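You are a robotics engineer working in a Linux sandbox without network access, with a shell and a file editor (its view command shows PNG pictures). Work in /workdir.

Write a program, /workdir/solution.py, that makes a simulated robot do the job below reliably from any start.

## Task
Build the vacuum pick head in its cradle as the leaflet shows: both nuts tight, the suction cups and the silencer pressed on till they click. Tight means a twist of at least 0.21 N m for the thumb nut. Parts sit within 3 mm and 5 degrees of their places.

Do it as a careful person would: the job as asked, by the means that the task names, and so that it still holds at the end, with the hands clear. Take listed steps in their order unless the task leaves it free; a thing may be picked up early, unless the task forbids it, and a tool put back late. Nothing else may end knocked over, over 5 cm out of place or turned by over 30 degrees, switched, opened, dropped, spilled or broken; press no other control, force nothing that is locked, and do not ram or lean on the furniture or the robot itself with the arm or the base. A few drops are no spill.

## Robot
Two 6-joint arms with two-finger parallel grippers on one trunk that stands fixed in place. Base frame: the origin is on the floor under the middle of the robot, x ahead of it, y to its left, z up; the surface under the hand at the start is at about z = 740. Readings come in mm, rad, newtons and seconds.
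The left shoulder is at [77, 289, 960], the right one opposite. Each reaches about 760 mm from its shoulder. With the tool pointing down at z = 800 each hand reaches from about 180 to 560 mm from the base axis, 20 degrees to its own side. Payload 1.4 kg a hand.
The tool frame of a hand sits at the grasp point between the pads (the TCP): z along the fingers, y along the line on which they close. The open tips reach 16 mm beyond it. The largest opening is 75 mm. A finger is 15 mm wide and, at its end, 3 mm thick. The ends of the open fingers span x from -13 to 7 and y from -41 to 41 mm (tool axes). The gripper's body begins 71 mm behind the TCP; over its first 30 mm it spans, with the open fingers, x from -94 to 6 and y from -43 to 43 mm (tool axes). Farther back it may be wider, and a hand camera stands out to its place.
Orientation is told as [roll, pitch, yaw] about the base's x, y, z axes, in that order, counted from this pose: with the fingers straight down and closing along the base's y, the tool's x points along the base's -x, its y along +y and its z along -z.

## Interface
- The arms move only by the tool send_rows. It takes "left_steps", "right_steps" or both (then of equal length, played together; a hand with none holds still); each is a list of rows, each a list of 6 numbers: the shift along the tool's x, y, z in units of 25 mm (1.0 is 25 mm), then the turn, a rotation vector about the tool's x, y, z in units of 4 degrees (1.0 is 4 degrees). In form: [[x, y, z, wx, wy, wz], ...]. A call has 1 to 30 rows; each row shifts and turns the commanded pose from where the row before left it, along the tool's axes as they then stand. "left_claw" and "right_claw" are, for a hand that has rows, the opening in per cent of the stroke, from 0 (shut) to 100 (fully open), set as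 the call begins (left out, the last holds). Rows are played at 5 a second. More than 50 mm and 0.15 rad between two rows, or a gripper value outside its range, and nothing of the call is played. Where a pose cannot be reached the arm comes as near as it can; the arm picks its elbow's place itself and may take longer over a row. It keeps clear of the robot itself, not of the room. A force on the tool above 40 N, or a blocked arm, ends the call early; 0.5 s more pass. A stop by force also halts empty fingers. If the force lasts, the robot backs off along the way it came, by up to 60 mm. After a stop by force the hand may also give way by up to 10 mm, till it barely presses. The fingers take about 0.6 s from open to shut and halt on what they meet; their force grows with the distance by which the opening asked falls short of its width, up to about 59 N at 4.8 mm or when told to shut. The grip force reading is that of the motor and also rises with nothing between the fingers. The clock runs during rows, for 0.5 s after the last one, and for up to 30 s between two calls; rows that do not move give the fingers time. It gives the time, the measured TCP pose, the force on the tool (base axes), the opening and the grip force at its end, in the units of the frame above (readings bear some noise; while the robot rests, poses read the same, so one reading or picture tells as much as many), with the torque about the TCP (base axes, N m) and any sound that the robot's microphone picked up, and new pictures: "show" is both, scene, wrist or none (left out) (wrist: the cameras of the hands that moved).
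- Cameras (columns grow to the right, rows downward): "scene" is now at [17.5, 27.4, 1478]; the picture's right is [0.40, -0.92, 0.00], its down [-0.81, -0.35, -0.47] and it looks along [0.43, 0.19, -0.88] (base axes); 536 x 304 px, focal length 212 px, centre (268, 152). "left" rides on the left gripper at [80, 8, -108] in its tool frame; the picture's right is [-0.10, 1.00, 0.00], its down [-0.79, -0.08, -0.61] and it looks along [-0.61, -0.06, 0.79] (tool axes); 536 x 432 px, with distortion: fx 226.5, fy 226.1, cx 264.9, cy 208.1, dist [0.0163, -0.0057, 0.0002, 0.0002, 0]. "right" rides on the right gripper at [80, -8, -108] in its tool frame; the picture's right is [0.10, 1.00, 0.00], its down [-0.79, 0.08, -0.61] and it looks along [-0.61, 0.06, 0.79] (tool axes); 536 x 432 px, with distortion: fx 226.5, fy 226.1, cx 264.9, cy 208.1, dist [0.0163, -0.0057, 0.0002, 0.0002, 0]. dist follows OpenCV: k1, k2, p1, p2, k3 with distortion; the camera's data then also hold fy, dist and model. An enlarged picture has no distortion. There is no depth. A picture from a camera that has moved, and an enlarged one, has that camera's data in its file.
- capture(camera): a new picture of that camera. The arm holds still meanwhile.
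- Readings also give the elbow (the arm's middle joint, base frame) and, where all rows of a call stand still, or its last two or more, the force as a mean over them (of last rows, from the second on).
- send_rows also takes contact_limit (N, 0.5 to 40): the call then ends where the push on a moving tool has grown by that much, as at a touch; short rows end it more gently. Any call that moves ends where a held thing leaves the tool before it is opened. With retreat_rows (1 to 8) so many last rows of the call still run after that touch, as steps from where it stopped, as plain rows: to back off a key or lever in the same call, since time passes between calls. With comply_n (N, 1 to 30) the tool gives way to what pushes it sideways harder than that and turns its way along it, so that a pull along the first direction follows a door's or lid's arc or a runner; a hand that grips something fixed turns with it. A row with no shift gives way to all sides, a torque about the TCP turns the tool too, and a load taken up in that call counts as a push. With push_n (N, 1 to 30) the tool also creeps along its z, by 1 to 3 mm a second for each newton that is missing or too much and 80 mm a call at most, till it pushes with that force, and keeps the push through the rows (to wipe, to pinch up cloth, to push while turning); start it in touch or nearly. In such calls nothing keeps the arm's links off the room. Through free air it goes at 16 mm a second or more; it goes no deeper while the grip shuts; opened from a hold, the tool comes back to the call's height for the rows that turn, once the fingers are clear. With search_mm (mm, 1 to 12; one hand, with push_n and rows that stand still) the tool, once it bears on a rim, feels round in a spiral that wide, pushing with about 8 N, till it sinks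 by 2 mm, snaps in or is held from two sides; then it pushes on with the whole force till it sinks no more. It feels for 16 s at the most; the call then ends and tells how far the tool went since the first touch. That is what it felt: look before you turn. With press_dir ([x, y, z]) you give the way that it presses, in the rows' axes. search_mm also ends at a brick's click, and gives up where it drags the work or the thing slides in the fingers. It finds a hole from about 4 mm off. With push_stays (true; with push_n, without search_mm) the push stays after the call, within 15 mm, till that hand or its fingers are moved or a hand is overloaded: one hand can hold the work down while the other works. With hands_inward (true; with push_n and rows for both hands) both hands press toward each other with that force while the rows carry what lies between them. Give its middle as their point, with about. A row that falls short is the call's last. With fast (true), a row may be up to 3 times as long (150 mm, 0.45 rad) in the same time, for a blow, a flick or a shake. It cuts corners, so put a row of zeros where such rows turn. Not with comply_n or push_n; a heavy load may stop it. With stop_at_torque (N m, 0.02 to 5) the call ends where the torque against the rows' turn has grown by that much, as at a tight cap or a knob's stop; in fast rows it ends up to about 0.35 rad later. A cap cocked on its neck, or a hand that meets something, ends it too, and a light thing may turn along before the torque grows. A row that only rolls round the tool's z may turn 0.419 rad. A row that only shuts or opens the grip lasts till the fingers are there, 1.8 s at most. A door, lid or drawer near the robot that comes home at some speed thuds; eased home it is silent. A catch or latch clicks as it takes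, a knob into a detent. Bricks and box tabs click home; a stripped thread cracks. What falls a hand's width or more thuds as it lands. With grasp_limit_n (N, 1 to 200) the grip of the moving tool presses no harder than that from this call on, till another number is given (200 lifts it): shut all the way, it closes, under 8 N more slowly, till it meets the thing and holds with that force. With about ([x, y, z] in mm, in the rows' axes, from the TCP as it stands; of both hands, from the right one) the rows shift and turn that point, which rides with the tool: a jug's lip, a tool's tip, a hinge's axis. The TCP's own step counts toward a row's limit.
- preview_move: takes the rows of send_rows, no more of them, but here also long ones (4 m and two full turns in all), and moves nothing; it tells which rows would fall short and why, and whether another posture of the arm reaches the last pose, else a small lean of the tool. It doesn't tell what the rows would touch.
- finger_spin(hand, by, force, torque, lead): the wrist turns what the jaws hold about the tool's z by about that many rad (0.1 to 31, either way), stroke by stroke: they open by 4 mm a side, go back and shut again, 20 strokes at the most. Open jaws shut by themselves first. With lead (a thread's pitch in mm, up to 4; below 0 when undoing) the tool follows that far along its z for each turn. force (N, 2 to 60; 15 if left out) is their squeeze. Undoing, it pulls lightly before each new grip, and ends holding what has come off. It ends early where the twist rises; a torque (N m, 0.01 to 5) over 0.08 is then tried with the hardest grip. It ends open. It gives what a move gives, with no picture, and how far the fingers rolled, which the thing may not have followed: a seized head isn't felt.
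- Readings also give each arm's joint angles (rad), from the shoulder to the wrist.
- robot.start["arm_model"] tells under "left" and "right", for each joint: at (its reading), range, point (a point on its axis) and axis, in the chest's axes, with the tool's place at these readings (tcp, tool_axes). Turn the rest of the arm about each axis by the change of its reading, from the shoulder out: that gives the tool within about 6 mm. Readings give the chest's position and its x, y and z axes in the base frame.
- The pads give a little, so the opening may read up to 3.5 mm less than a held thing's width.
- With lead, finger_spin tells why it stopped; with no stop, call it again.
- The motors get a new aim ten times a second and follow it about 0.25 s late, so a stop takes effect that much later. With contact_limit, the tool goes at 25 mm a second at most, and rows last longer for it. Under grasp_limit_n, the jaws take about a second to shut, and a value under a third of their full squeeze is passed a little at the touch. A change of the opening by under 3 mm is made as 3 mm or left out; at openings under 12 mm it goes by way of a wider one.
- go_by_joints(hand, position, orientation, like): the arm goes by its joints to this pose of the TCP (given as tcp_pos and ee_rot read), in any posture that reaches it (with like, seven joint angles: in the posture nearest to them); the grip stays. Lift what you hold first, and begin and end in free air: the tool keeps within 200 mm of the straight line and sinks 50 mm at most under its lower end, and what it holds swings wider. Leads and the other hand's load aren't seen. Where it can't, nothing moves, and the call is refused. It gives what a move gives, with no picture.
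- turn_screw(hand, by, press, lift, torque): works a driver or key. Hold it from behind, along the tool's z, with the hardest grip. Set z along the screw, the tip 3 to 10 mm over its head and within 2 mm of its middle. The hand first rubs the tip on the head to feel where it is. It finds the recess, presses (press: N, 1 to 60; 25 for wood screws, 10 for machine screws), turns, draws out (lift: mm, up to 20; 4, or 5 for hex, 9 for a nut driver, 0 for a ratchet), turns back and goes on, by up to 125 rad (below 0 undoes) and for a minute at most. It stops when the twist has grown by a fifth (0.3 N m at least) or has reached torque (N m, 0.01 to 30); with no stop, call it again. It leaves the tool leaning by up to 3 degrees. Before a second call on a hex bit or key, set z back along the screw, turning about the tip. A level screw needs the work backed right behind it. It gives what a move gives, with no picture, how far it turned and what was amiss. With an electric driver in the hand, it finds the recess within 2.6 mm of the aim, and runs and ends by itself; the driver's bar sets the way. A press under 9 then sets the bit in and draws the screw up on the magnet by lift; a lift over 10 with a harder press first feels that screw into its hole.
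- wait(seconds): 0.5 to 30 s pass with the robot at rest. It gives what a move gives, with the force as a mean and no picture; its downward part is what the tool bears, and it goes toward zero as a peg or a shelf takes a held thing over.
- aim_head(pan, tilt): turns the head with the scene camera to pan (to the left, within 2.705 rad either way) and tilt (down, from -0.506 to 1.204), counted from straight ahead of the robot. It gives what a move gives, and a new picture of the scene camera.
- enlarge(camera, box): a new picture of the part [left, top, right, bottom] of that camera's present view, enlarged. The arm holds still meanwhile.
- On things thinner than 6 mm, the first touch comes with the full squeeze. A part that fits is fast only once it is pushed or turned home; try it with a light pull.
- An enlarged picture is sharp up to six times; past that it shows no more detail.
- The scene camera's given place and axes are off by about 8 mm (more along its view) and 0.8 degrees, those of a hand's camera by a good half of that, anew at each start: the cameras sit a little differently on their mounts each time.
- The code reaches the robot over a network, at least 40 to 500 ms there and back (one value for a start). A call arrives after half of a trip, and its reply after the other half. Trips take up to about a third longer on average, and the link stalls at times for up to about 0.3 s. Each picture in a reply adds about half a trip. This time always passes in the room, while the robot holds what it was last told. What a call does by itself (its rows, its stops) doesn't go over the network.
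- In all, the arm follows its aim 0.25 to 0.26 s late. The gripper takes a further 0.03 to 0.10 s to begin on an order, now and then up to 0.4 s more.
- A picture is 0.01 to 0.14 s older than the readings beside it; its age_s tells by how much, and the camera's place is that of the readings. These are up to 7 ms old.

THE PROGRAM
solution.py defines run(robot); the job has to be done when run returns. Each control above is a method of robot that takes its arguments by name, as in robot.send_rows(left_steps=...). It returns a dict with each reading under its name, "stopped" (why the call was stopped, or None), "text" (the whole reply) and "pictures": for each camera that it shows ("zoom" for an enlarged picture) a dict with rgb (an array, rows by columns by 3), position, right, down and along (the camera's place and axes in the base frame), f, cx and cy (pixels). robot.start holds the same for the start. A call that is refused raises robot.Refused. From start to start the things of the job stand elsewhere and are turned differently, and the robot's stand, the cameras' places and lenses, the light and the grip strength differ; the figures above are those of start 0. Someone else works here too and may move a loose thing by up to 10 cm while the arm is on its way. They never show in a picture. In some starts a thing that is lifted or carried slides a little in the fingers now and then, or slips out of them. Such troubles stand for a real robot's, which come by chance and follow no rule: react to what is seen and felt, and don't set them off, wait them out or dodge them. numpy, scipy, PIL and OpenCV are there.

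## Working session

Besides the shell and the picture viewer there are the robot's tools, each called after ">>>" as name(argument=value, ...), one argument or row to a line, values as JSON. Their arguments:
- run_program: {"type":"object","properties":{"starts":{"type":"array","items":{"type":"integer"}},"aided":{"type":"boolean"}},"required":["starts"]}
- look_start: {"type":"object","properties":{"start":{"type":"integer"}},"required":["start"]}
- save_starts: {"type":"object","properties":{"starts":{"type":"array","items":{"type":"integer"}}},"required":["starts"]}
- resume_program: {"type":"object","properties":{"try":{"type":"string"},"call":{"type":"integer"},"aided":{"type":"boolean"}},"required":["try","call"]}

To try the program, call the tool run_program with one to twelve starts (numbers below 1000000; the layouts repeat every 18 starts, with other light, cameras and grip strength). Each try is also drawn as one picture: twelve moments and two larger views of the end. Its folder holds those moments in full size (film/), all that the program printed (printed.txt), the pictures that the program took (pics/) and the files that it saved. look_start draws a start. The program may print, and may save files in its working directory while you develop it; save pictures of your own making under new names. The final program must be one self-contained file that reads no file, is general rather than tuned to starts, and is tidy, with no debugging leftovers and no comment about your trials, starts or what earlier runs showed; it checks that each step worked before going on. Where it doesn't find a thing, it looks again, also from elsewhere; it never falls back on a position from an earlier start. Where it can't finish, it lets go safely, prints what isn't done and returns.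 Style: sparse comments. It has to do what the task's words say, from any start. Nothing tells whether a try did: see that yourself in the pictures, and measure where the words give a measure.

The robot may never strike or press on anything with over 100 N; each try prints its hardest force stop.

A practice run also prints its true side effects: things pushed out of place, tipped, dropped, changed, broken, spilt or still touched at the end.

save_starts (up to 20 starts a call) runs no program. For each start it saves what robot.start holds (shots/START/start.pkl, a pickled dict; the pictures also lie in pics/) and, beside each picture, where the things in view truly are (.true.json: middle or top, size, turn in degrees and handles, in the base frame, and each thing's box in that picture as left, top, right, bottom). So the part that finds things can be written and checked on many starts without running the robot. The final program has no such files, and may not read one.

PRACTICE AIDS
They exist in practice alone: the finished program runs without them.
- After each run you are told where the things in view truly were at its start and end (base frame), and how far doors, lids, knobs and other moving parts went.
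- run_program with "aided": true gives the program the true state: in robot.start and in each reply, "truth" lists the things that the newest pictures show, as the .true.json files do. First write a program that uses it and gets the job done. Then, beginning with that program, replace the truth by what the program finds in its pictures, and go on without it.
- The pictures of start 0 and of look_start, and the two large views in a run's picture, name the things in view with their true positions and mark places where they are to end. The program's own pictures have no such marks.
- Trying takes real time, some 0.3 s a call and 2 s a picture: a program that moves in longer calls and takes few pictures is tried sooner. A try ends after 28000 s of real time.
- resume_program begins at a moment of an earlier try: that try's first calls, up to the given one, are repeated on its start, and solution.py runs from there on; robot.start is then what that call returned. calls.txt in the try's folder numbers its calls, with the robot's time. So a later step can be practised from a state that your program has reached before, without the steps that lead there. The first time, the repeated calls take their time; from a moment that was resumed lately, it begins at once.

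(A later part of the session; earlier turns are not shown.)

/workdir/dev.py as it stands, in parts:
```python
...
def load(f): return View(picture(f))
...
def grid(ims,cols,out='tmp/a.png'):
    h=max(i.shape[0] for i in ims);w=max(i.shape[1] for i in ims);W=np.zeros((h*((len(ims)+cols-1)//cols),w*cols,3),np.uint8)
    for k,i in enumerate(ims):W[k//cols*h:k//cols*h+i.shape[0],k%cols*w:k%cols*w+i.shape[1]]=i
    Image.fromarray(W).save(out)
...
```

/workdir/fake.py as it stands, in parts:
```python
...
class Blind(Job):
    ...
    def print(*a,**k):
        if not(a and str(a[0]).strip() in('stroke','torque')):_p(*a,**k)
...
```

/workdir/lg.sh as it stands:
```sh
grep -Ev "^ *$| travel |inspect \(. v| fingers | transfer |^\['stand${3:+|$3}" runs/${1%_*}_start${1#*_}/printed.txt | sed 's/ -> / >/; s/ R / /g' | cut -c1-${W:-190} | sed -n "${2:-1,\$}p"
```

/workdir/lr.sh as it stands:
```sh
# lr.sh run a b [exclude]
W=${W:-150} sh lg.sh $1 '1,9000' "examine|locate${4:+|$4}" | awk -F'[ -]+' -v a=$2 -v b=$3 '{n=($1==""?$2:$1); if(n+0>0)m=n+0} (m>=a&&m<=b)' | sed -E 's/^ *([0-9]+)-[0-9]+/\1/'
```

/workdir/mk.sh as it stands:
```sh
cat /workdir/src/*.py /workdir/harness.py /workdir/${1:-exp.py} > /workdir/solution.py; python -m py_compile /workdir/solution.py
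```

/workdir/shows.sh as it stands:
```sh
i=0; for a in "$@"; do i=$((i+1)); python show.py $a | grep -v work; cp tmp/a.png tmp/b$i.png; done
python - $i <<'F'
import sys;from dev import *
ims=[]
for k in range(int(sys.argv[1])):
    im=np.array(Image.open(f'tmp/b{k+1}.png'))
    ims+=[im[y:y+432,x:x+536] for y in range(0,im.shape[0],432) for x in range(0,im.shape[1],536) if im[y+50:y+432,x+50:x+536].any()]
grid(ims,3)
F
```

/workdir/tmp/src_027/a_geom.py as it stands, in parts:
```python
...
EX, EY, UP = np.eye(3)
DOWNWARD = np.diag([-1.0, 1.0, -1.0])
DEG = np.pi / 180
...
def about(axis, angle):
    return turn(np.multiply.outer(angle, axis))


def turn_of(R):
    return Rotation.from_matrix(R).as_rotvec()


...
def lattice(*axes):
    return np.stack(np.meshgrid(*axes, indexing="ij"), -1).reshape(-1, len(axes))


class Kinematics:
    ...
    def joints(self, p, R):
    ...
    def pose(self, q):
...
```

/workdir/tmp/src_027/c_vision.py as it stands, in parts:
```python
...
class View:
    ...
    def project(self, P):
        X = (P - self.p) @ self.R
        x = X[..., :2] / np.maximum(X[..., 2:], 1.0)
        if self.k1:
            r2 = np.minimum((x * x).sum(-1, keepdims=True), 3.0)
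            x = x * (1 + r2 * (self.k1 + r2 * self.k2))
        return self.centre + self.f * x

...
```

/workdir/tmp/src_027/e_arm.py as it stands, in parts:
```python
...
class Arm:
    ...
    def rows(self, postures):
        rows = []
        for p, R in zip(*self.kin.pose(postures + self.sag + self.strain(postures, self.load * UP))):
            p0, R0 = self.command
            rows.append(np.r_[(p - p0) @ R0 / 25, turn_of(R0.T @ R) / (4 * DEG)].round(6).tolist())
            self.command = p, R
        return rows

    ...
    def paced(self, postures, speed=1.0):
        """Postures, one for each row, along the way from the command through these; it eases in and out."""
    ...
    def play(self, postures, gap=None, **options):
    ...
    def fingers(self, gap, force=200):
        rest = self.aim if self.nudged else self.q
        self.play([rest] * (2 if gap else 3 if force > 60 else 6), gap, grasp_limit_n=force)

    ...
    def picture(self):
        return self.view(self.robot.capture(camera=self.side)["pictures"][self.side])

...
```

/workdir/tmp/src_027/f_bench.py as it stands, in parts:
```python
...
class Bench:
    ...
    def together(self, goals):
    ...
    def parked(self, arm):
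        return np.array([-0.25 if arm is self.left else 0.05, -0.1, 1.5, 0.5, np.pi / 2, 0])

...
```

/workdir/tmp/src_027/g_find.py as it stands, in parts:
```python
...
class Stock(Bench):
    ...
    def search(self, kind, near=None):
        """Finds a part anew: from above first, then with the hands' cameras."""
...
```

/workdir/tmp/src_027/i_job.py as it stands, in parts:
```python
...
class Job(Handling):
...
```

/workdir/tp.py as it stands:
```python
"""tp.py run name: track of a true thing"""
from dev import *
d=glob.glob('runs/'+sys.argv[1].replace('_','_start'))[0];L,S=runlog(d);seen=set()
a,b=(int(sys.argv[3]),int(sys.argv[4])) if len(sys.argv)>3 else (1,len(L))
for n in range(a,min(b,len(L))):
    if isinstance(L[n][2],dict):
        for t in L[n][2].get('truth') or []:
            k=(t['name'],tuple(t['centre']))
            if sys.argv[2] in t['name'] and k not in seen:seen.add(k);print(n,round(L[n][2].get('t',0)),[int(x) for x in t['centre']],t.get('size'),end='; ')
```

```bash
cd /workdir && cat > exp3.py <<'EOF'
import re
def run(robot):
    j=Job(robot);j.together([j.parked(a) for a in j.arms]);a=j.right;a.fingers(44)
    for y,yaw in((-255,0),(-120,0),(-120,1.2)):
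        for pitch in(0,10,20,30):
            o=[]
            for z in(762,777,792,807,830,860,880):
                R=about(EY,pitch*DEG)@about(UP,yaw)@DOWNWARD;xs=np.arange(27)*-3.+222
                poses=[(np.array([x,y,z]),R) for x in xs]
                q=a.kin.joints(*poses[0]);poses=[a.kin.pose(a.q+f*(q-a.q)) for f in(.25,.5,.75)]+poses
                p0,R0=a.command;rows=[]
                for p,R in poses:rows.append(np.r_[(p-p0)@R0/25,turn_of(R0.T@R)/(4*DEG)].tolist());p0,R0=p,R
                m=re.search(r'short: row (\d+)',robot.preview_move(right_steps=rows)['text'])
                o.append(int(222-3*(int(m[1])-5)) if m else 0)
            print(y,yaw,pitch,o)
    for p,R in(([300,-200,830],about(EY,-.35)@DOWNWARD),([330,-160,900],about(UP,.5)@about(EY,.9)@DOWNWARD),([260,-230,850],about(EY,1.)@DOWNWARD)):
        a.play(a.paced([a.kin.joints(np.array(p,float)+[0,0,20],R)]));a.picture()
    print(' '*3000)
EOF
sh mk.sh exp3.py
```

```text
(no output)
```

>>> run_program(
  starts=[15],
  aided=true,
)

```text
start 15: the program ran to its end; ended at 30 s after 92 calls; force stops 0; side effects: none; picture: runs/029_start15/film.png
truly, at the start (base frame, mm): build cradle middle [320.0, 100.0, 764.0], turned -90.0 degrees; carrier bar middle [300.0, 305.0, 782.0], turned 0.0 degrees; vacuum manifold middle [300.0, 380.0, 758.0], turned 0.0 degrees; clamp plate middle [300.0, 455.0, 759.0], turned 0.0 degrees; bronze filter middle [218.0, -272.0, 751.0], turned -113.0 degrees; cup stem middle [486.0, -66.0, 759.0], turned 47.0 degrees; bronze filter middle [299.0, -151.0, 751.0], turned -175.0 degrees; cup stem middle [449.0, -17.0, 770.0], turned 154.0 degrees; bronze filter middle [330.0, -272.0, 751.0], turned -164.0 degrees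; cup stem middle [416.0, 25.0, 770.0], turned -105.0 degrees; bronze filter middle [223.0, -67.0, 751.0], turned 93.0 degrees; cup stem middle [498.0, -222.0, 746.0], turned 129.0 degrees; venturi cartridge middle [415.0, -272.0, 769.0], turned 90.0 degrees; suction cup middle [196.0, -151.0, 758.0], turned 51.0 degrees; suction cup middle [315.0, -196.0, 758.0], turned 39.0 degrees; suction cup middle [272.0, -283.0, 758.0], turned 43.0 degrees
truly, at the end (base frame, mm): build cradle middle [320.0, 100.0, 764.0], turned -90.0 degrees; carrier bar middle [300.0, 305.0, 782.0], turned 0.0 degrees; vacuum manifold middle [300.0, 380.0, 758.0], turned 0.0 degrees; clamp plate middle [300.0, 455.0, 759.0], turned 0.0 degrees; bronze filter middle [218.0, -272.0, 751.0], turned -113.0 degrees; cup stem middle [486.0, -66.0, 759.0], turned 47.0 degrees; bronze filter middle [299.0, -151.0, 751.0], turned -175.0 degrees; cup stem middle [449.0, -17.0, 770.0], turned 154.0 degrees; bronze filter middle [330.0, -272.0, 751.0], turned -164.0 degrees; cup stem middle [416.0, 25.0, 770.0], turned -105.0 degrees; bronze filter middle [223.0, -67.0, 751.0], turned 93.0 degrees; cup stem middle [498.0, -222.0, 746.0], turned 129.0 degrees; venturi cartridge middle [415.0, -272.0, 769.0], turned 90.0 degrees; suction cup middle [196.0, -151.0, 758.0], turned 51.0 degrees; suction cup middle [315.0, -196.0, 758.0], turned 39.0 degrees; suction cup middle [272.0, -283.0, 758.0], turned 43.0 degrees
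```

```bash
cd /workdir; head -12 runs/029*/printed.txt; ls runs/029*/pics; python - <<'EOF'
from dev import *
ims=[]
for f in sorted(glob.glob('runs/029*/pics/00[23]_right.png')):
    v=load(f);im=(255*(v.rgb/255.)**.6).astype(np.uint8)
    for x,z,c in((163,857,(255,0,255)),(163,790,(0,255,0))):
        for u in v.project(lattice([x],np.arange(-525,100,12.),[z])):
            if 0<u[0]<536 and 0<u[1]<432:cv2.circle(im,tuple(u.round().astype(int).tolist()),1,c,-1)
    for z in(857,900,950):
        for u in v.project(np.array([60,-300,z])+45*about(UP,np.arange(36)*10*DEG)@EX):
            if 0<u[0]<536 and 0<u[1]<432:cv2.circle(im,tuple(u.round().astype(int).tolist()),1,(255,0,0),-1)
    ims.append(im)
grid(ims,2)
EOF
```

```text
-255 0 0 [201, 192, 198, 213, 219, 216, 210]
-255 0 10 [171, 174, 189, 195, 198, 192, 186]
-255 0 20 [156, 162, 168, 174, 174, 174, 162]
-255 0 30 [153, 159, 168, 177, 177, 177, 0]
-120 0 0 [171, 171, 171, 168, 168, 168, 0]
-120 0 10 [165, 168, 171, 171, 174, 174, 0]
-120 0 20 [156, 162, 168, 174, 174, 174, 0]
-120 0 30 [153, 159, 168, 177, 177, 177, 0]
-120 1.2 0 [210, 210, 210, 207, 198, 189, 0]
-120 1.2 10 [198, 198, 198, 195, 192, 192, 0]
-120 1.2 20 [186, 186, 189, 192, 192, 192, 147]
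-120 1.2 30 [180, 186, 192, 192, 192, 192, 153]
000_left.json
000_left.png
000_right.json
000_right.png
000_scene.json
000_scene.png
092_right.json
092_right.png
095_right.json
095_right.png
097_right.json
097_right.pngTraceback (most recent call last):
  File "<stdin>", line 12, in <module>
  File "/workdir/dev.py", line 16, in grid
    h=max(i.shape[0] for i in ims);w=max(i.shape[1] for i in ims);W=np.zeros((h*((len(ims)+cols-1)//cols),w*cols,3),np.uint8)
ValueError: max() iterable argument is empty
```

View /workdir/tmp/a.png

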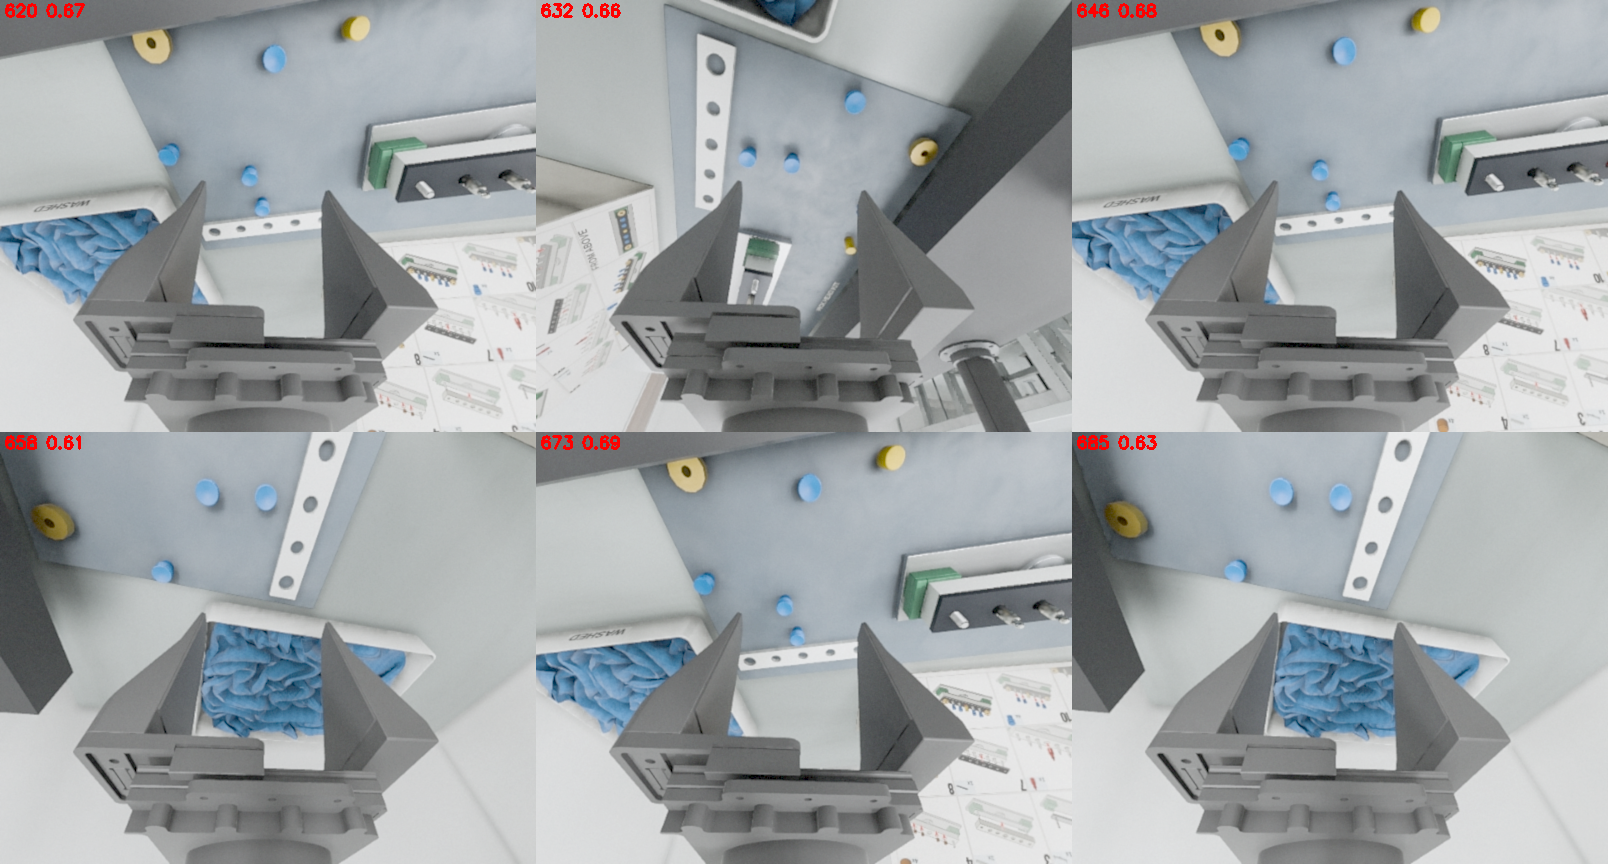

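```bash
cd /workdir && python - <<'EOF'
from dev import *
ims=[]
for f in sorted(glob.glob('runs/029*/pics/09*_right.png')):
    v=load(f);im=(255*(v.rgb/255.)**.6).astype(np.uint8)
    for x,z,c in((163,857,(255,0,255)),(163,790,(0,255,0))):
        for u in v.project(lattice([x],np.arange(-525,100,12.),[z])):
            if 0<u[0]<536 and 0<u[1]<432:cv2.circle(im,tuple(u.round().astype(int).tolist()),1,c,-1)
    for z in(857,900,950):
        for u in v.project(np.array([60,-300,z])+45*about(UP,np.arange(36)*10*DEG)@EX):
            if 0<u[0]<536 and 0<u[1]<432:cv2.circle(im,tuple(u.round().astype(int).tolist()),1,(255,0,0),-1)
    ims.append(im[:300])
grid(ims,3)
EOF
```

```text
(no output)
```

View /workdir/tmp/a.png

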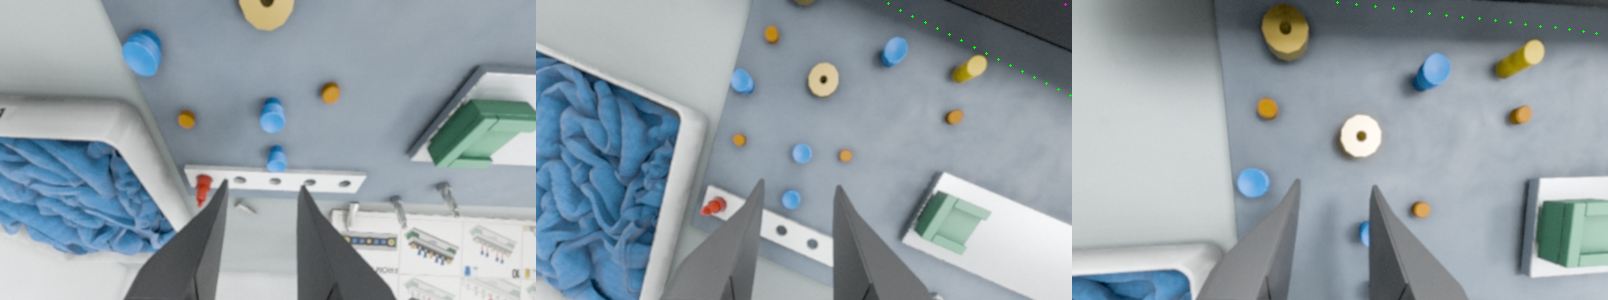

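```bash
cd /workdir && sh lr.sh 027_97 300 345 "reach|fingers" | cut -c1-130; sh lr.sh 027_97 452 490 "reach|fingers" | cut -c1-130;  sh lr.sh 027_97 812 875 "reach|fingers"| cut -c1-130; sh lr.sh 027_97 960 1000 "reach|fingers"| cut -c1-130
```

```text
300 inspect  > 0.94 grip [-0.6,-0.1,38.0] [0.1,0.2] 
303 sight  >0.91 off [1.5,-5.9,26.4] tilt [0.5,0.1] grip [-1.2,-0.2,39.3] [-0.5,0.2] 
301 bring  >  
308 sight  >0.90 off [-0.0,1.2,14.9] tilt [0.1,0.1] grip [-1.2,-0.2,39.3] [-0.6,0.3] 
309 work  >3.68 off [1.0,-0.1,3.7] F [1.3,0.0,1.8]  
304 enter  >  
310 work  >-2.34 off [0.6,1.2,-2.3] F [2.4,-2.3,5.6]  
311 check  >-1.37  
310 feed  >  
315 check  >-0.10  
315 seated  >True  
316 next_move (cartridge[528.9,-138.5,745.2]/89.7 cartridge[326.0,238.6,786.5]) >(inf   )  43s
316 next_move (cartridge[528.9,-138.5,745.2]/89.7 cartridge[326.0,238.6,786.5]) >(inf   )  44s
316 next_move (cartridge[528.9,-138.5,745.2]/89.7 cartridge[326.0,238.6,786.5]) >(inf   )  48s
316 fetch  >!the cartridge cannot be taken from where it is  136s
the cartridge cannot be taken from where it is
319 stayed (L cartridge[528.9,-138.5,745.2]/89.7 cartridge[326.0,238.6,786.5]) >False  
329 scan  >()  
319 search (cartridge [528.9,-138.5,745.2]) >  6s
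316 recover (cartridge[326.0,238.6,786.5]) >  6s
332 next_move (cartridge[528.6,-139.6,745.8]/90.2 cartridge[326.0,238.6,786.5]) >(inf   )  42s
332 next_move (cartridge[528.6,-139.6,745.8]/90.2 cartridge[326.0,238.6,786.5]) >(inf   )  42s
332 next_move (cartridge[528.6,-139.6,745.8]/90.2 cartridge[326.0,238.6,786.5]) >(10.19 g102 cartridge[377.6,-95.8,754.8]/90.0)  4
334 look (R cartridge[527.7,-140.0,746.9]/90.2) >True 0.94 
343 inspect  > 0.97 grip [12.5,0.0,9.7] [-56.0,-0.1] 
332 pick (R cartridge[523.8,-141.7,772.4]/91.3 g102) >  
344 put_down (R cartridge[377.6,-95.8,754.8]/90.0) >  10s
332 fetch  >L  162s
316 attempt (cartridge (0 0 40.50) 21.50) > t=705.6 308s
452 inspect  > 0.90 grip [-0.6,-0.1,21.1] [0.3,0.1] 
455 sight  >0.85 off [0.8,1.0,45.2] tilt [0.6,-0.5] grip [-0.3,-0.1,20.8] [0.3,0.3] 
453 bring  >  3s
457 sight  >0.89 off [-1.7,0.4,23.0] tilt [0.5,-0.3] grip [-0.2,-0.1,20.7] [0.1,0.5] 
459 sight  >0.90 off [-0.9,-0.2,22.8] tilt [0.3,-0.3] grip [-0.2,-0.1,20.7] [0.0,0.4] 
460 work  >12.82 off [-0.2,-1.0,12.8] F [3.0,-0.4,-0.5]  
456 enter  >  
463 tighten (L nut[208.2,249.2,824.0] nut[208.2,249.2,816.0]) >!the left arm was stopped: it would meet the robot  
the left arm was stopped: it would meet the robot
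467 check  >7.15  
467 seated  >True  
466 stayed (L nut[208.2,249.2,823.1] nut[208.2,249.2,816.0]) >True  
464 recover (nut[208.2,249.2,816.0]) >L  
468 tighten (L nut[208.2,249.2,824.0] nut[208.2,249.2,816.0]) >!the left arm was stopped: it would meet the robot  
the left arm was stopped: it would meet the robot
472 check  >7.16  
472 seated  >True  
471 stayed (L nut[208.2,249.2,823.2] nut[208.2,249.2,816.0]) >True  
469 recover (nut[208.2,249.2,816.0]) >L  
475 check  >6.54  
478 check  >7.43  
481 check  >7.83  
483 check  >7.79  
   stroke 0 7.79 0.08 27.8 5 [1.3,-0.6,-1.2] [-3.9,2.6,-0.2] 805.2 
488 check  >7.32  
   stroke 1 7.32 0.11 29.6 5 [0.4,-0.8,-0.0] [-2.9,0.9,1.4] 812.3 
473 tighten (L nut[208.2,249.2,816.3] nut[208.2,249.2,816.0]) >  14s
815 check  >0.27  
815 seated  >True  
818 look (L cup[294.2,-61.9,746.0]) >False 0.73 
816 pick (L cup[294.2,-61.9,746.0] g0) >!the cup is not where it was  4s
816 fetch  >!the cup is not where it was  4s
the cup is not where it was
821 stayed (L cup[294.2,-61.9,746.0] cup[287.9,242.0,837.0]) >False  
831 scan  >()  
821 search (cup [294.2,-61.9,746.0]) >  5s
819 recover (cup[287.9,242.0,837.0]) >  5s
837 look (L cup[364.1,-91.5,745.8]) >True 0.95 
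844 inspect  > 1.00 grip [4.7,-0.1,25.9] [-19.5,0.1] 
834 pick (L cup[363.6,-91.8,773.2] g20) >  
834 fetch  >L  
847 sight  >0.88 off [0.5,-1.3,32.9] tilt [0.5,-0.0] grip [4.7,0.0,26.2] [-19.7,-0.1] 
845 bring  >  
851 sight  >0.91 off [-1.3,-0.5,12.9] tilt [0.3,0.3] grip [5.3,-0.1,25.3] [-19.8,0.2] 
852 work  >2.94 off [-0.9,-0.1,2.9] F [1.5,-0.6,1.3]  
853 sight  >0.95 off [-0.7,0.7,3.2] tilt [-0.4,-0.3] grip [5.3,0.2,25.2] [-19.7,-0.3] 
848 enter  >  
854 work  >-0.31 off [-1.5,1.0,-0.3] F [-0.5,0.3,4.8]  
855 work  >-1.41 off [-2.1,0.9,-1.4] F [3.3,-0.3,12.8]  
856 work  >-1.52 off [-2.1,0.9,-1.5] F [2.4,-0.2,11.7]  
857 work  >-1.52 off [-2.1,0.9,-1.5] F [2.2,-0.4,12.4]  
863 sight  >0.95 off [-17.9,1.3,6.6] tilt [4.0,0.2] grip [5.3,0.1,25.3] [-19.6,-0.1] 
868 sight  >0.91 off [-2.0,-0.2,12.6] tilt [1.8,0.5] grip [5.2,-0.1,25.4] [-19.7,0.2] 
872 sight  >0.93 off [-3.7,0.9,11.5] tilt [1.9,-0.2] grip [5.3,0.1,25.2] [-19.7,-0.1] 
873 work  >6.92 off [-5.8,0.9,6.9] F [-0.8,-0.7,8.4]  
874 sight  >0.95 off [-5.2,1.0,7.4] tilt [0.9,-0.2] grip [5.3,0.1,25.2] [-19.6,-0.2] 
859 enter  >!the cup would not go in  7s
848 press  >!the cup would not go in  8s
the cup would not go in
816 attempt (cup (-38.00 0 91) 8.50) > t=1552.5 35s
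960 work  >7.33 off [-1.3,-0.2,7.3] F [2.1,-2.7,9.1]  
961 sight  >0.96 off [-0.7,-0.4,7.8] tilt [0.6,-0.1] grip [5.3,0.1,25.3] [-19.6,-0.2] 
968 inspect  > 0.96 grip [5.1,-0.1,25.5] [-19.3,0.2] 
976 look (L cup[396.6,376.1,746.6]) >True 1.00 
966 put_down (L cup[410.0,372.0,746.0]) >  8s
966 put_back (L) >  9s
964 recover (cup[287.9,242.0,837.0]) >  11s
993 look (L cup[396.6,375.9,746.7]) >True 0.95 
998 inspect  > 0.99 grip [-0.8,0.0,25.9] [0.1,0.2] 
991 pick (L cup[394.3,374.8,777.4] g0) >  
991 fetch  >L  
999 bring  >  
```

```bash
cd /workdir && for x in "102 120 136" "104 146 161" "106 149 164" "90 158 173" "95 195 207"; do set -- $x; echo == $1; sh lr.sh 027_$1 $2 $3 "attempt|fetch|bring" | cut -c1-110; done; grep -h "inspect" -A1 runs/027*/printed.txt | grep -B1 "pick (. filter" | grep -o "grip \[[^]]*\]" | awk -F, '{printf "%s ",$3}' | tr -d ']'
```

```text
== 102
120 seated  >True  
123 look (L filter[379.1,-80.2,745.7]) >True 0.98 
124 reach  > [-0.6,1.4,-3.2] 
125 reach  > [-0.6,1.4,2.5] 
125 look (L filter[378.4,-80.6,746.0]) >True 0.99 
126 reach  > [-1.1,2.1,-2.0] 
133 inspect  > 0.99 grip [-1.5,-0.0,19.0] [-9.8,0.3] 
121 pick (L filter[377.1,-76.5,771.6]/1.4 g10) >  
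136 sight  >0.93 off [-4.8,-2.9,27.2] tilt [0.6,1.1] grip [-1.6,-0.1,19.1] [-9.8,0.7] 
the filter is held too deep
== 104
148 look (L filter[305.4,-97.3,746.3]) >True 0.99 
149 reach  > [1.4,-1.1,2.0] 
150 reach  > [0.7,-0.7,-0.5] 
151 look (L filter[305.3,-98.3,747.0]) >True 0.99 
152 reach  > [-1.8,1.1,-2.8] 
158 inspect  > 1.00 grip [-0.6,-0.0,18.9] [-9.9,0.1] 
146 pick (L filter[302.6,-94.5,774.9]/1.1 g10) >  
161 sight  >0.94 off [-3.2,6.3,16.7] tilt [-0.2,-0.3] grip [-0.7,-0.1,19.0] [-9.9,0.1] 
the filter is held too deep
== 106
149 look (L filter[197.0,-167.7,746.7]) >True 0.83 
150 reach  > [-0.6,0.6,-2.9] 
153 reach  > [-1.7,1.5,-4.4] 
154 look (L filter[197.0,-167.7,746.7]) >False 0.83 
155 reach  > [-1.1,1.0,-1.6] 
161 inspect  > 0.00 grip [-2.0,-0.0,18.9] [10.1,0.0] 
164 sight  >0.98 off [-7.8,-5.7,23.2] tilt [1.2,0.2] grip [-0.9,-0.0,17.9] [10.1,0.1] 
the filter is held too deep
== 90
158 look (L filter[291.0,-185.5,746.7]) >True 0.99 
159 reach  > [-1.1,-0.9,-1.4] 
161 reach  > [1.2,-1.9,2.9] 
162 look (L filter[290.7,-184.9,746.4]) >True 0.98 
163 reach  > [-0.2,0.2,-3.3] 
170 inspect  > 0.99 grip [-0.9,-0.0,18.4] [10.4,0.5] 
173 sight  >0.96 off [0.8,-6.5,14.7] tilt [0.5,0.9] grip [-0.9,-0.1,18.4] [10.4,1.0] 
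the filter is held too deep
== 95
197 look (L filter[372.4,-107.8,747.0]) >True 0.99 
198 reach  > [-0.1,0.4,-3.1] 
201 reach  > [-0.1,0.4,2.6] 
201 look (L filter[373.0,-108.4,748.0]) >True 1.00 
202 reach  > [1.0,-2.6,4.7] 
22.0 23.6 21.4 16.4 21.4 22.0 19.4 20.9 19.5 18.9 20.4 20.1 20.8 20.8 19.0 21.1 20.0 20.8 21.6 21.3 21.0 21.2 21.4 21.8 20.4 21.4 21.5 18.9 22.0 21.2 21.9 19.9 20.6 21.9 21.5 20.5 22.0 18.9 22.0 21.2 19.0 21.0 21.7 18.4 21.8 20.5 20.9 19.7 21.5 20.7 22.5 20.8 21.0 20.8 19.2 21.3 20.9 19.1 20.8 19.9 21.5 21.7 20.8 21.2 20.9 20.3 
```

```bash
cd /workdir && cat calls.py | head -20; python calls.py 027_90 159 168 left | cut -c1-170; python calls.py 027_95 198 207 left | cut -c1-170; python calls.py 027_102 124 131 left | cut -c1-170
```

```text
from dev import *
d=glob.glob('runs/'+sys.argv[1].replace('_','_start'))[0];L,S=runlog(d);s=sys.argv[4] if len(sys.argv)>4 else 'left'
for n in range(int(sys.argv[2]),min(len(L),int(sys.argv[3])+1)):
    nm,k,r=L[n]
    if isinstance(r,dict) and s+'_tcp_pos' in r and nm not in('capture','enlarge'):print(n,r['t'],len(k.get(s+'_steps',[])),r[s+'_tcp_pos'],r[s+'_ee_rot'],r[s+'_force'],r[s+'_moment'][2],r[s+'_finger_gap'],r[s+'_grip_force'],r.get('heard') or '',(r['stopped'] or '')[:70])
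159 226.8 7 [291.7, -194.1, 782.8] [-0.035, 0.187, 0.798] [-3.4, 3.6, 0.6] 0.01 27.9 0.0  
160 227.9 2 [292.2, -196.6, 783.0] [-0.045, 0.189, 0.794] [-0.2, -0.6, -0.1] -0.02 27.9 0.0  
161 228.8 1 [294.5, -197.6, 781.8] [-0.054, 0.19, 0.796] [-7.3, 10.1, 1.6] 0.04 27.9 0.0  
163 230.1 1 [293.7, -196.4, 776.4] [-0.049, 0.19, 0.796] [2.9, -4.3, 0.5] -0.01 27.9 0.0  
164 231.2 2 [292.7, -195.1, 775.9] [-0.042, 0.19, 0.798] [2.1, -3.7, -0.7] 0.01 27.9 0.1  
165 232.3 2 [292.7, -196.0, 775.6] [-0.043, 0.19, 0.796] [-3.6, 5.7, 0.6] 0.03 27.9 0.0  
166 233.4 2 [293.4, -197.1, 775.4] [-0.042, 0.19, 0.796] [-5.1, 7.6, 0.9] 0.02 27.9 0.0  
167 234.5 2 [292.9, -194.9, 771.0] [-0.038, 0.192, 0.8] [-1.9, 4.2, 0.2] 0.02 27.9 0.1  
168 237.4 6 [292.6, -195.4, 771.9] [-0.038, 0.194, 0.8] [1.6, -1.5, 0.7] 0.04 13.2 9.8  
198 274.7 6 [357.8, -117.1, 783.6] [-0.042, -0.232, -0.827] [0.8, -0.6, 1.3] -0.01 27.9 0.0  
199 275.7 2 [354.8, -112.5, 776.8] [-0.042, -0.21, -0.829] [-7.5, 9.1, -0.1] -0.01 27.9 0.1  
200 276.7 2 [356.1, -115.3, 777.8] [-0.044, -0.221, -0.831] [0.9, -1.3, -0.2] 0.04 27.9 0.0  
202 277.9 1 [356.4, -114.7, 770.4] [-0.047, -0.222, -0.827] [-7.3, 9.5, 1.2] -0.04 27.9 0.0  
203 279.0 2 [355.2, -114.7, 768.9] [-0.044, -0.222, -0.831] [-3.8, 6.3, 0.5] -0.03 27.9 0.1  
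204 280.1 2 [355.3, -115.2, 770.3] [-0.049, -0.22, -0.829] [1.4, -2.0, -1.0] 0.03 27.9 0.1  
205 281.1 2 [356.3, -114.3, 770.4] [-0.049, -0.22, -0.827] [-5.5, 6.3, -1.1] 0.02 27.9 0.1  
206 282.3 2 [357.8, -118.9, 777.1] [-0.047, -0.232, -0.831] [-6.7, 10.1, 0.2] -0.07 27.9 0.1  
207 285.5 6 [358.5, -119.9, 778.5] [-0.047, -0.237, -0.829] [0.4, -1.3, 1.3] -0.02 0.0 32.8  
124 240.7 7 [364.5, -92.2, 775.9] [-0.023, -0.18, -0.82] [-0.7, 0.2, 0.8] -0.03 28.1 0.1  
126 242.0 1 [363.2, -92.4, 766.1] [-0.023, -0.174, -0.822] [-1.6, 1.9, 3.3] 0.01 28.1 0.1  
127 243.1 2 [363.9, -92.0, 767.1] [-0.021, -0.178, -0.82] [5.1, -7.8, 1.2] -0.04 28.1 0.1  
128 244.2 2 [364.4, -93.5, 766.9] [-0.023, -0.183, -0.82] [0.2, 0.1, -1.1] 0.0 28.1 0.0  
129 245.3 2 [364.6, -93.8, 767.3] [-0.021, -0.183, -0.821] [1.8, -2.3, -1.1] 0.01 28.1 0.2  
130 246.4 2 [363.3, -91.9, 767.7] [-0.021, -0.175, -0.82] [-1.8, 2.6, 0.3] -0.01 28.1 0.0  
131 249.3 6 [363.7, -92.4, 767.8] [-0.021, -0.178, -0.821] [4.5, -3.9, 0.7] -0.03 13.0 13.3  
```

```bash
cd /workdir && sh lr.sh 027_95 618 700 "reach|fingers" | cut -c1-120 | head -50; python t72.py 027_95 | cut -c1-150 | head -30
```

```text
618 work  >25.78 off [-0.7,1.7,25.8] F [-3.6,1.4,3.9]  
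619 sight  >0.82 off [-0.4,1.8,28.9] tilt [-0.2,0.0] grip [-0.0,0.0,16.2] [-19.8,-0.3] 
626 sight  >0.86 off [-0.4,-0.9,47.7] tilt [-0.4,20.1] grip [0.1,0.1,16.0] [-19.6,0.1] 
629 work  >19.99 off [-1.2,-2.2,20.0] F [-6.4,1.4,-2.7]  
630 sight  >0.85 off [-0.5,0.2,20.5] tilt [0.0,0.2] grip [0.1,0.1,16.1] [-19.8,-0.8] 
633 work  >9.83 off [1.2,0.6,9.8] F [0.4,-1.6,0.1]  
634 work  >2.28 off [-0.4,0.6,2.3] F [2.2,-0.1,5.0]  
635 sight  >0.88 off [-1.0,0.2,2.4] tilt [0.5,-0.5] grip [0.4,0.1,16.1] [-20.3,-1.5] 
638 work  >2.86 off [-0.6,-0.3,2.9] F [1.8,-1.1,4.3]  
639 sight  >0.87 off [-0.1,0.3,3.2] tilt [0.0,1.2] grip [0.3,0.1,16.1] [-20.4,-1.5] 
642 work  >2.40 off [-0.9,-0.1,2.4] F [2.7,-0.2,7.2]  
643 sight  >0.87 off [-1.1,0.1,2.9] tilt [0.4,0.1] grip [0.4,0.1,15.9] [-20.5,-1.9] 
646 work  >3.71 off [-0.1,-0.6,3.7] F [5.6,-0.5,7.0]  
647 sight  >0.88 off [1.9,-0.0,3.7] tilt [1.4,2.2] grip [-0.8,0.0,16.5] [-22.4,-1.2] 
650 work  >3.30 off [0.5,-0.4,3.3] F [-1.1,1.3,7.8]  
651 sight  >0.88 off [-0.5,0.0,3.4] tilt [2.0,0.7] grip [0.7,0.0,15.9] [-24.1,-1.3] 
654 work  >2.94 off [0.0,0.1,2.9] F [-2.8,1.2,8.4]  
655 sight  >0.87 off [-0.3,0.0,3.0] tilt [1.5,1.3] grip [0.8,0.0,15.9] [-25.4,-1.1] 
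658 work  >3.04 off [0.4,0.6,3.0] F [1.4,-1.1,8.5]  
659 sight  >0.88 off [0.3,0.2,3.1] tilt [0.1,-0.1] grip [0.7,0.0,15.9] [-25.8,-1.9] 
662 work  >3.62 off [0.5,-1.0,3.6] F [-4.4,2.6,6.5]  
663 sight  >0.89 off [1.4,-0.1,3.8] tilt [1.5,1.9] grip [0.6,0.0,16.0] [-27.4,-1.6] 
666 work  >3.49 off [1.9,1.0,3.5] F [2.0,-1.0,7.8]  
667 sight  >0.88 off [0.3,-0.5,3.3] tilt [0.2,0.9] grip [1.1,0.0,15.8] [-27.7,-1.4] 
670 work  >3.73 off [0.4,-1.5,3.7] F [3.6,-2.0,7.0]  
671 sight  >0.88 off [0.3,0.2,3.6] tilt [1.0,0.9] grip [1.4,0.0,15.6] [-28.8,-1.3] 
674 work  >3.07 off [-0.3,-0.7,3.1] F [-1.4,0.9,6.5]  
675 sight  >0.89 off [0.3,-0.3,3.7] tilt [-0.1,1.3] grip [1.4,0.0,15.7] [-29.1,-1.2] 
678 work  >3.87 off [0.5,0.3,3.9] F [3.8,-1.8,7.7]  
679 sight  >0.90 off [0.3,-0.3,3.4] tilt [-1.5,0.6] grip [1.2,0.0,15.8] [-28.0,-1.0] 
682 work  >2.83 off [0.1,-1.0,2.8] F [-5.5,2.9,7.5]  
683 sight  >0.86 off [0.7,-0.2,3.4] tilt [-1.6,0.6] grip [1.0,0.0,15.8] [-26.9,-1.0] 
633 feed  >!the plate jammed  6s
the plate jammed
690 inspect  > 0.88 grip [1.0,0.1,15.7] [-26.9,-0.8] 
696 look (L plate[506.7,557.8,755.5]) >True 0.91 
688 put_down (L plate[506.7,556.8,754.3]) >  
688 put_back (L) >  
686 recover (plate[484.8,204.1,808.0]) >  3s
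027_95
615 s [-3.0,1.2,30.0] [0.5,-1.4] true [-2.9,0.6,31.0] yaw 0 tilt 1 stems [0, 0, 0, 0]
618 w [-0.7,1.7,25.8] [-3.6,1.4,3.9] 
619 s [-0.4,1.8,28.9] [-0.2,0.0] true [-0.6,2.2,28.0] yaw 0 tilt 1 stems [0, 0, 6, 1]
626 s [-0.4,-0.9,47.7] [-0.4,20.1] true [-1.0,0.2,47.0] yaw 0 tilt 20 stems [0, 0]
629 w [-1.2,-2.2,20.0] [-6.4,1.4,-2.7] 
630 s [-0.5,0.2,20.5] [0.0,0.2] true [-1.0,0.2,21.0] yaw 0 tilt 0 stems [0, 0, 0, 0]
633 w [1.2,0.6,9.8] [0.4,-1.6,0.1] 
634 w [-0.4,0.6,2.3] [2.2,-0.1,5.0] 
635 s [-1.0,0.2,2.4] [0.5,-0.5] true [-1.0,0.2,3.0] yaw 0 tilt 0 stems [0, 0, 0, 0]
638 w [-0.6,-0.3,2.9] [1.8,-1.1,4.3] 
639 s [-0.1,0.3,3.2] [0.0,1.2] true [0.2,1.0,4.0] yaw 0 tilt 2 stems [0, 0, 0, 0]
642 w [-0.9,-0.1,2.4] [2.7,-0.2,7.2] 
643 s [-1.1,0.1,2.9] [0.4,0.1] true [-1.0,0.2,4.0] yaw 0 tilt 1 stems [0, 0, 0, 0]
646 w [-0.1,-0.6,3.7] [5.6,-0.5,7.0] 
647 s [1.9,-0.0,3.7] [1.4,2.2] true [1.0,-0.2,5.0] yaw 0 tilt 3 stems [0, 0, 0, 1]
650 w [0.5,-0.4,3.3] [-1.1,1.3,7.8] 
651 s [-0.5,0.0,3.4] [2.0,0.7] true [-1.0,0.2,5.0] yaw 0 tilt 2 stems [0, 0, 0, 0]
654 w [0.0,0.1,2.9] [-2.8,1.2,8.4] 
655 s [-0.3,0.0,3.0] [1.5,1.3] true [-1.0,0.2,4.0] yaw 0 tilt 2 stems [0, 0, 0, 0]
658 w [0.4,0.6,3.0] [1.4,-1.1,8.5] 
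659 s [0.3,0.2,3.1] [0.1,-0.1] true [0.0,0.0,4.0] yaw 0 tilt 1 stems [0, 0, 0, 0]
662 w [0.5,-1.0,3.6] [-4.4,2.6,6.5] 
663 s [1.4,-0.1,3.8] [1.5,1.9] true [0.0,0.0,5.0] yaw 0 tilt 3 stems [0, 0, 0, 1]
666 w [1.9,1.0,3.5] [2.0,-1.0,7.8] 
667 s [0.3,-0.5,3.3] [0.2,0.9] true [0.0,0.0,4.0] yaw 0 tilt 2 stems [0, 1, 0, 0]
670 w [0.4,-1.5,3.7] [3.6,-2.0,7.0] 
671 s [0.3,0.2,3.6] [1.0,0.9] true [1.0,-0.2,4.0] yaw 0 tilt 2 stems [0, 0, 0, 0]
674 w [-0.3,-0.7,3.1] [-1.4,0.9,6.5] 
675 s [0.3,-0.3,3.7] [-0.1,1.3] true [0.0,0.0,5.0] yaw 0 tilt 2 stems [0, 0, 0, 0]
```

```bash
cd /workdir && sh lr.sh 027_103 835 935 "reach|fingers|bring|fetch|attempt" | cut -c1-125 | head -64
```

```text
836 sight  >0.93 off [-1.4,0.8,11.3] tilt [0.1,0.3] grip [-1.8,-0.2,27.1] [-5.0,-0.1] 
840 sight  >0.92 off [-0.4,1.3,10.4] tilt [0.3,0.4] grip [-1.7,-0.2,26.9] [-4.7,-0.1] 
841 work  >4.27 off [-0.6,1.1,4.3] F [0.7,0.3,3.9]  
842 sight  >0.87 off [-0.0,0.2,4.3] tilt [0.4,-0.1] grip [-1.7,-0.2,27.0] [-4.7,-0.0] 
843 work  >2.84 off [-0.5,0.8,2.8] F [-1.3,0.8,10.0]  
844 work  >1.62 off [-0.5,1.0,1.6] F [4.7,-1.3,18.2]  
845 work  >0.57 off [0.4,1.1,0.6] F [-4.1,0.8,21.2]  
846 work  >-2.13 off [0.0,3.4,-2.1] F [-2.2,0.5,27.2]  
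853 sight  >0.92 off [0.6,1.5,10.4] tilt [0.3,0.2] grip [-1.7,-0.2,26.9] [-4.5,-0.1] 
857 sight  >0.93 off [-1.0,-2.2,14.0] tilt [0.5,0.8] grip [-1.7,-0.2,26.9] [-4.6,-0.0] 
859 sight  >0.93 off [-0.4,-0.6,12.7] tilt [0.4,0.4] grip [-1.7,-0.2,26.9] [-4.5,-0.1] 
860 work  >4.31 off [-1.3,-0.1,4.3] F [-2.0,0.7,4.2]  
861 sight  >0.91 off [-1.9,-0.1,4.9] tilt [0.4,-0.0] grip [-1.7,-0.3,26.9] [-4.5,0.0] 
849 enter  >  
862 work  >4.28 off [-1.0,0.2,4.3] F [0.9,-1.7,8.8]  
863 work  >2.28 off [-2.0,0.6,2.3] F [-0.2,-0.2,16.0]  
864 work  >1.45 off [-0.4,-0.1,1.5] F [-0.8,-1.2,21.1]  
865 work  >-1.98 off [-0.4,2.4,-2.0] F [-3.1,1.2,27.1]  
871 sight  >0.92 off [0.0,2.5,9.4] tilt [-0.4,-1.2] grip [-1.7,-0.2,26.9] [-4.5,-0.0] 
874 sight  >0.94 off [-0.5,1.1,9.6] tilt [-0.2,-0.9] grip [-1.7,-0.2,26.9] [-4.5,-0.0] 
875 work  >3.71 off [-1.2,0.4,3.7] F [-4.8,1.7,3.8]  
876 sight  >0.88 off [-0.9,-0.1,4.5] tilt [-0.0,-0.3] grip [-1.7,-0.2,26.9] [-4.5,-0.0] 
868 enter  >  
877 work  >3.67 off [0.4,-0.1,3.7] F [-2.2,0.3,7.2]  
878 work  >1.55 off [0.6,0.1,1.6] F [-0.6,0.1,17.2]  
879 work  >1.01 off [0.1,0.1,1.0] F [2.0,-1.3,22.9]  
880 work  >-2.48 off [0.3,2.2,-2.5] F [-3.9,1.8,26.8]  
887 inspect  > 0.99 grip [-1.9,-0.2,27.1] [-4.4,-0.1] 
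892 look (L silencer[465.7,407.5,746.8]) >True 0.98 
885 put_down (L silencer[470.0,408.0,746.0]) >  3s
885 put_back (L) >  4s
883 recover (silencer[463.5,141.1,825.0]) >  6s
905 look (L silencer[465.2,407.4,746.2]) >True 1.00 
913 inspect  > 0.95 grip [-0.1,0.1,25.5] [-1.1,0.2] 
903 pick (L silencer[463.3,406.8,775.7]/1.7 g0) >  3s
916 sight  >0.90 off [2.2,-1.9,31.8] tilt [0.0,-0.8] grip [-0.2,0.1,25.9] [-1.4,-0.3] 
921 sight  >0.91 off [-0.0,0.4,12.0] tilt [-0.2,1.0] grip [-0.0,-0.0,25.6] [-1.1,-0.0] 
922 work  >0.87 off [0.9,1.9,0.9] F [-5.3,0.6,-0.7]  
923 sight  >0.88 off [0.6,1.2,1.8] tilt [-0.8,0.4] grip [0.1,-0.0,25.3] [-0.8,0.1] 
917 enter  >  
924 work  >-0.15 off [0.3,0.2,-0.2] F [1.4,-0.8,6.0]  
925 work  >-3.35 off [1.2,0.2,-3.4] F [1.9,-0.9,17.5] heard: snap 
917 press  >  
929 check  >-0.33  
929 seated  >True  
932 look (L cup[440.8,-51.4,746.3]) >True 0.97 
930 pick (L cup[440.9,-50.0,771.8] g20) >  
```

```bash
cd /workdir && python tp.py 027_103 silencer 815 930 | cut -c1-1500; sh lr.sh 027_103 815 834 "bring|fetch|attempt" | cut -c1-125; sh shows.sh "027_103 842" "027_103 876" "027_103 923"
```

```text
815 1355 [320, 44, 759] [16.0, 16.0, 26.0]; 827 1376 [319, 44, 759] [16.0, 16.0, 26.0]; 828 1378 [318, 45, 791] [16.0, 16.0, 26.0]; 830 1382 [467, 148, 881] [16.0, 16.0, 26.0]; 833 1386 [466, 150, 856] [16.0, 16.0, 26.0]; 834 1387 [465, 150, 853] [16.0, 16.0, 26.0]; 835 1388 [466, 150, 853] [16.0, 16.0, 26.0]; 838 1391 [466, 151, 853] [16.0, 16.0, 26.0]; 839 1392 [465, 151, 852] [16.0, 16.0, 26.0]; 841 1395 [466, 152, 847] [16.0, 16.0, 26.0]; 844 1398 [466, 152, 846] [16.0, 16.0, 26.0]; 848 1404 [463, 153, 851] [16.0, 16.0, 26.0]; 849 1406 [464, 153, 852] [16.0, 16.0, 26.0]; 850 1407 [465, 152, 851] [16.0, 16.0, 26.0]; 851 1408 [465, 152, 852] [16.0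, 16.0, 26.0]; 855 1412 [468, 151, 854] [16.0, 16.0, 26.0]; 856 1413 [469, 151, 856] [16.0, 16.0, 26.0]; 858 1415 [467, 151, 855] [16.0, 16.0, 26.0]; 860 1418 [467, 150, 847] [16.0, 16.0, 26.0]; 867 1427 [468, 149, 856] [16.0, 16.0, 26.0]; 868 1428 [469, 149, 857] [16.0, 16.0, 26.0]; 869 1429 [467, 150, 854] [16.0, 16.0, 26.0]; 872 1432 [466, 151, 851] [16.0, 16.0, 26.0]; 873 1433 [466, 151, 852] [16.0, 16.0, 26.0]; 875 1436 [467, 151, 847] [16.0, 16.0, 26.0]; 877 1438 [467, 151, 846] [16.0, 16.0, 26.0]; 882 1445 [467, 151, 854] [16.0, 16.0, 26.0]; 884 1449 [467, 151, 884] [16.0, 16.0, 26.0]; 885 1453 [477, 417, 805] [16.0, 16.0, 26.0]; 887 0 [477, 417, 804] [16.0, 16.0, 26.0]; 888 1459 [474, 416, 767] [16.0, 16.0, 26.0]; 889 1460 [471, 416, 759] [16.0, 16.0, 26.0]; 890 1461 [472, 416, 759] [16.0, 16.0, 26.0]; 912 1490 [470, 416, 7
816 look (R silencer[313.8,34.8,747.4]) >True 0.98 
820 look (L silencer[312.8,34.7,746.8]) >True 1.00 
821 reach  > [-1.0,-0.6,0.3] 
822 reach  > [-0.2,0.8,-0.9] 
829 inspect  > 0.99 grip [-1.7,-0.2,26.9] [-4.7,-0.2] 
817 pick (L silencer[312.3,36.0,775.2]/5.2 g0) >  
832 sight  >0.88 off [-3.3,-0.8,38.6] tilt [-0.2,0.5] grip [-1.8,-0.3,27.3] [-5.1,-0.1] 
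833 reach  > [0.1,-0.7,-1.4] 
833 enter  >  
833 press  >!the silencer did not click  2s
the silencer did not click
842 sight (L silencer[463.5,141.1,825.0]) 0.87
876 sight (L silencer[463.5,141.1,825.0]) 0.88
923 sight (L silencer[463.5,141.1,825.0]) 0.88
```

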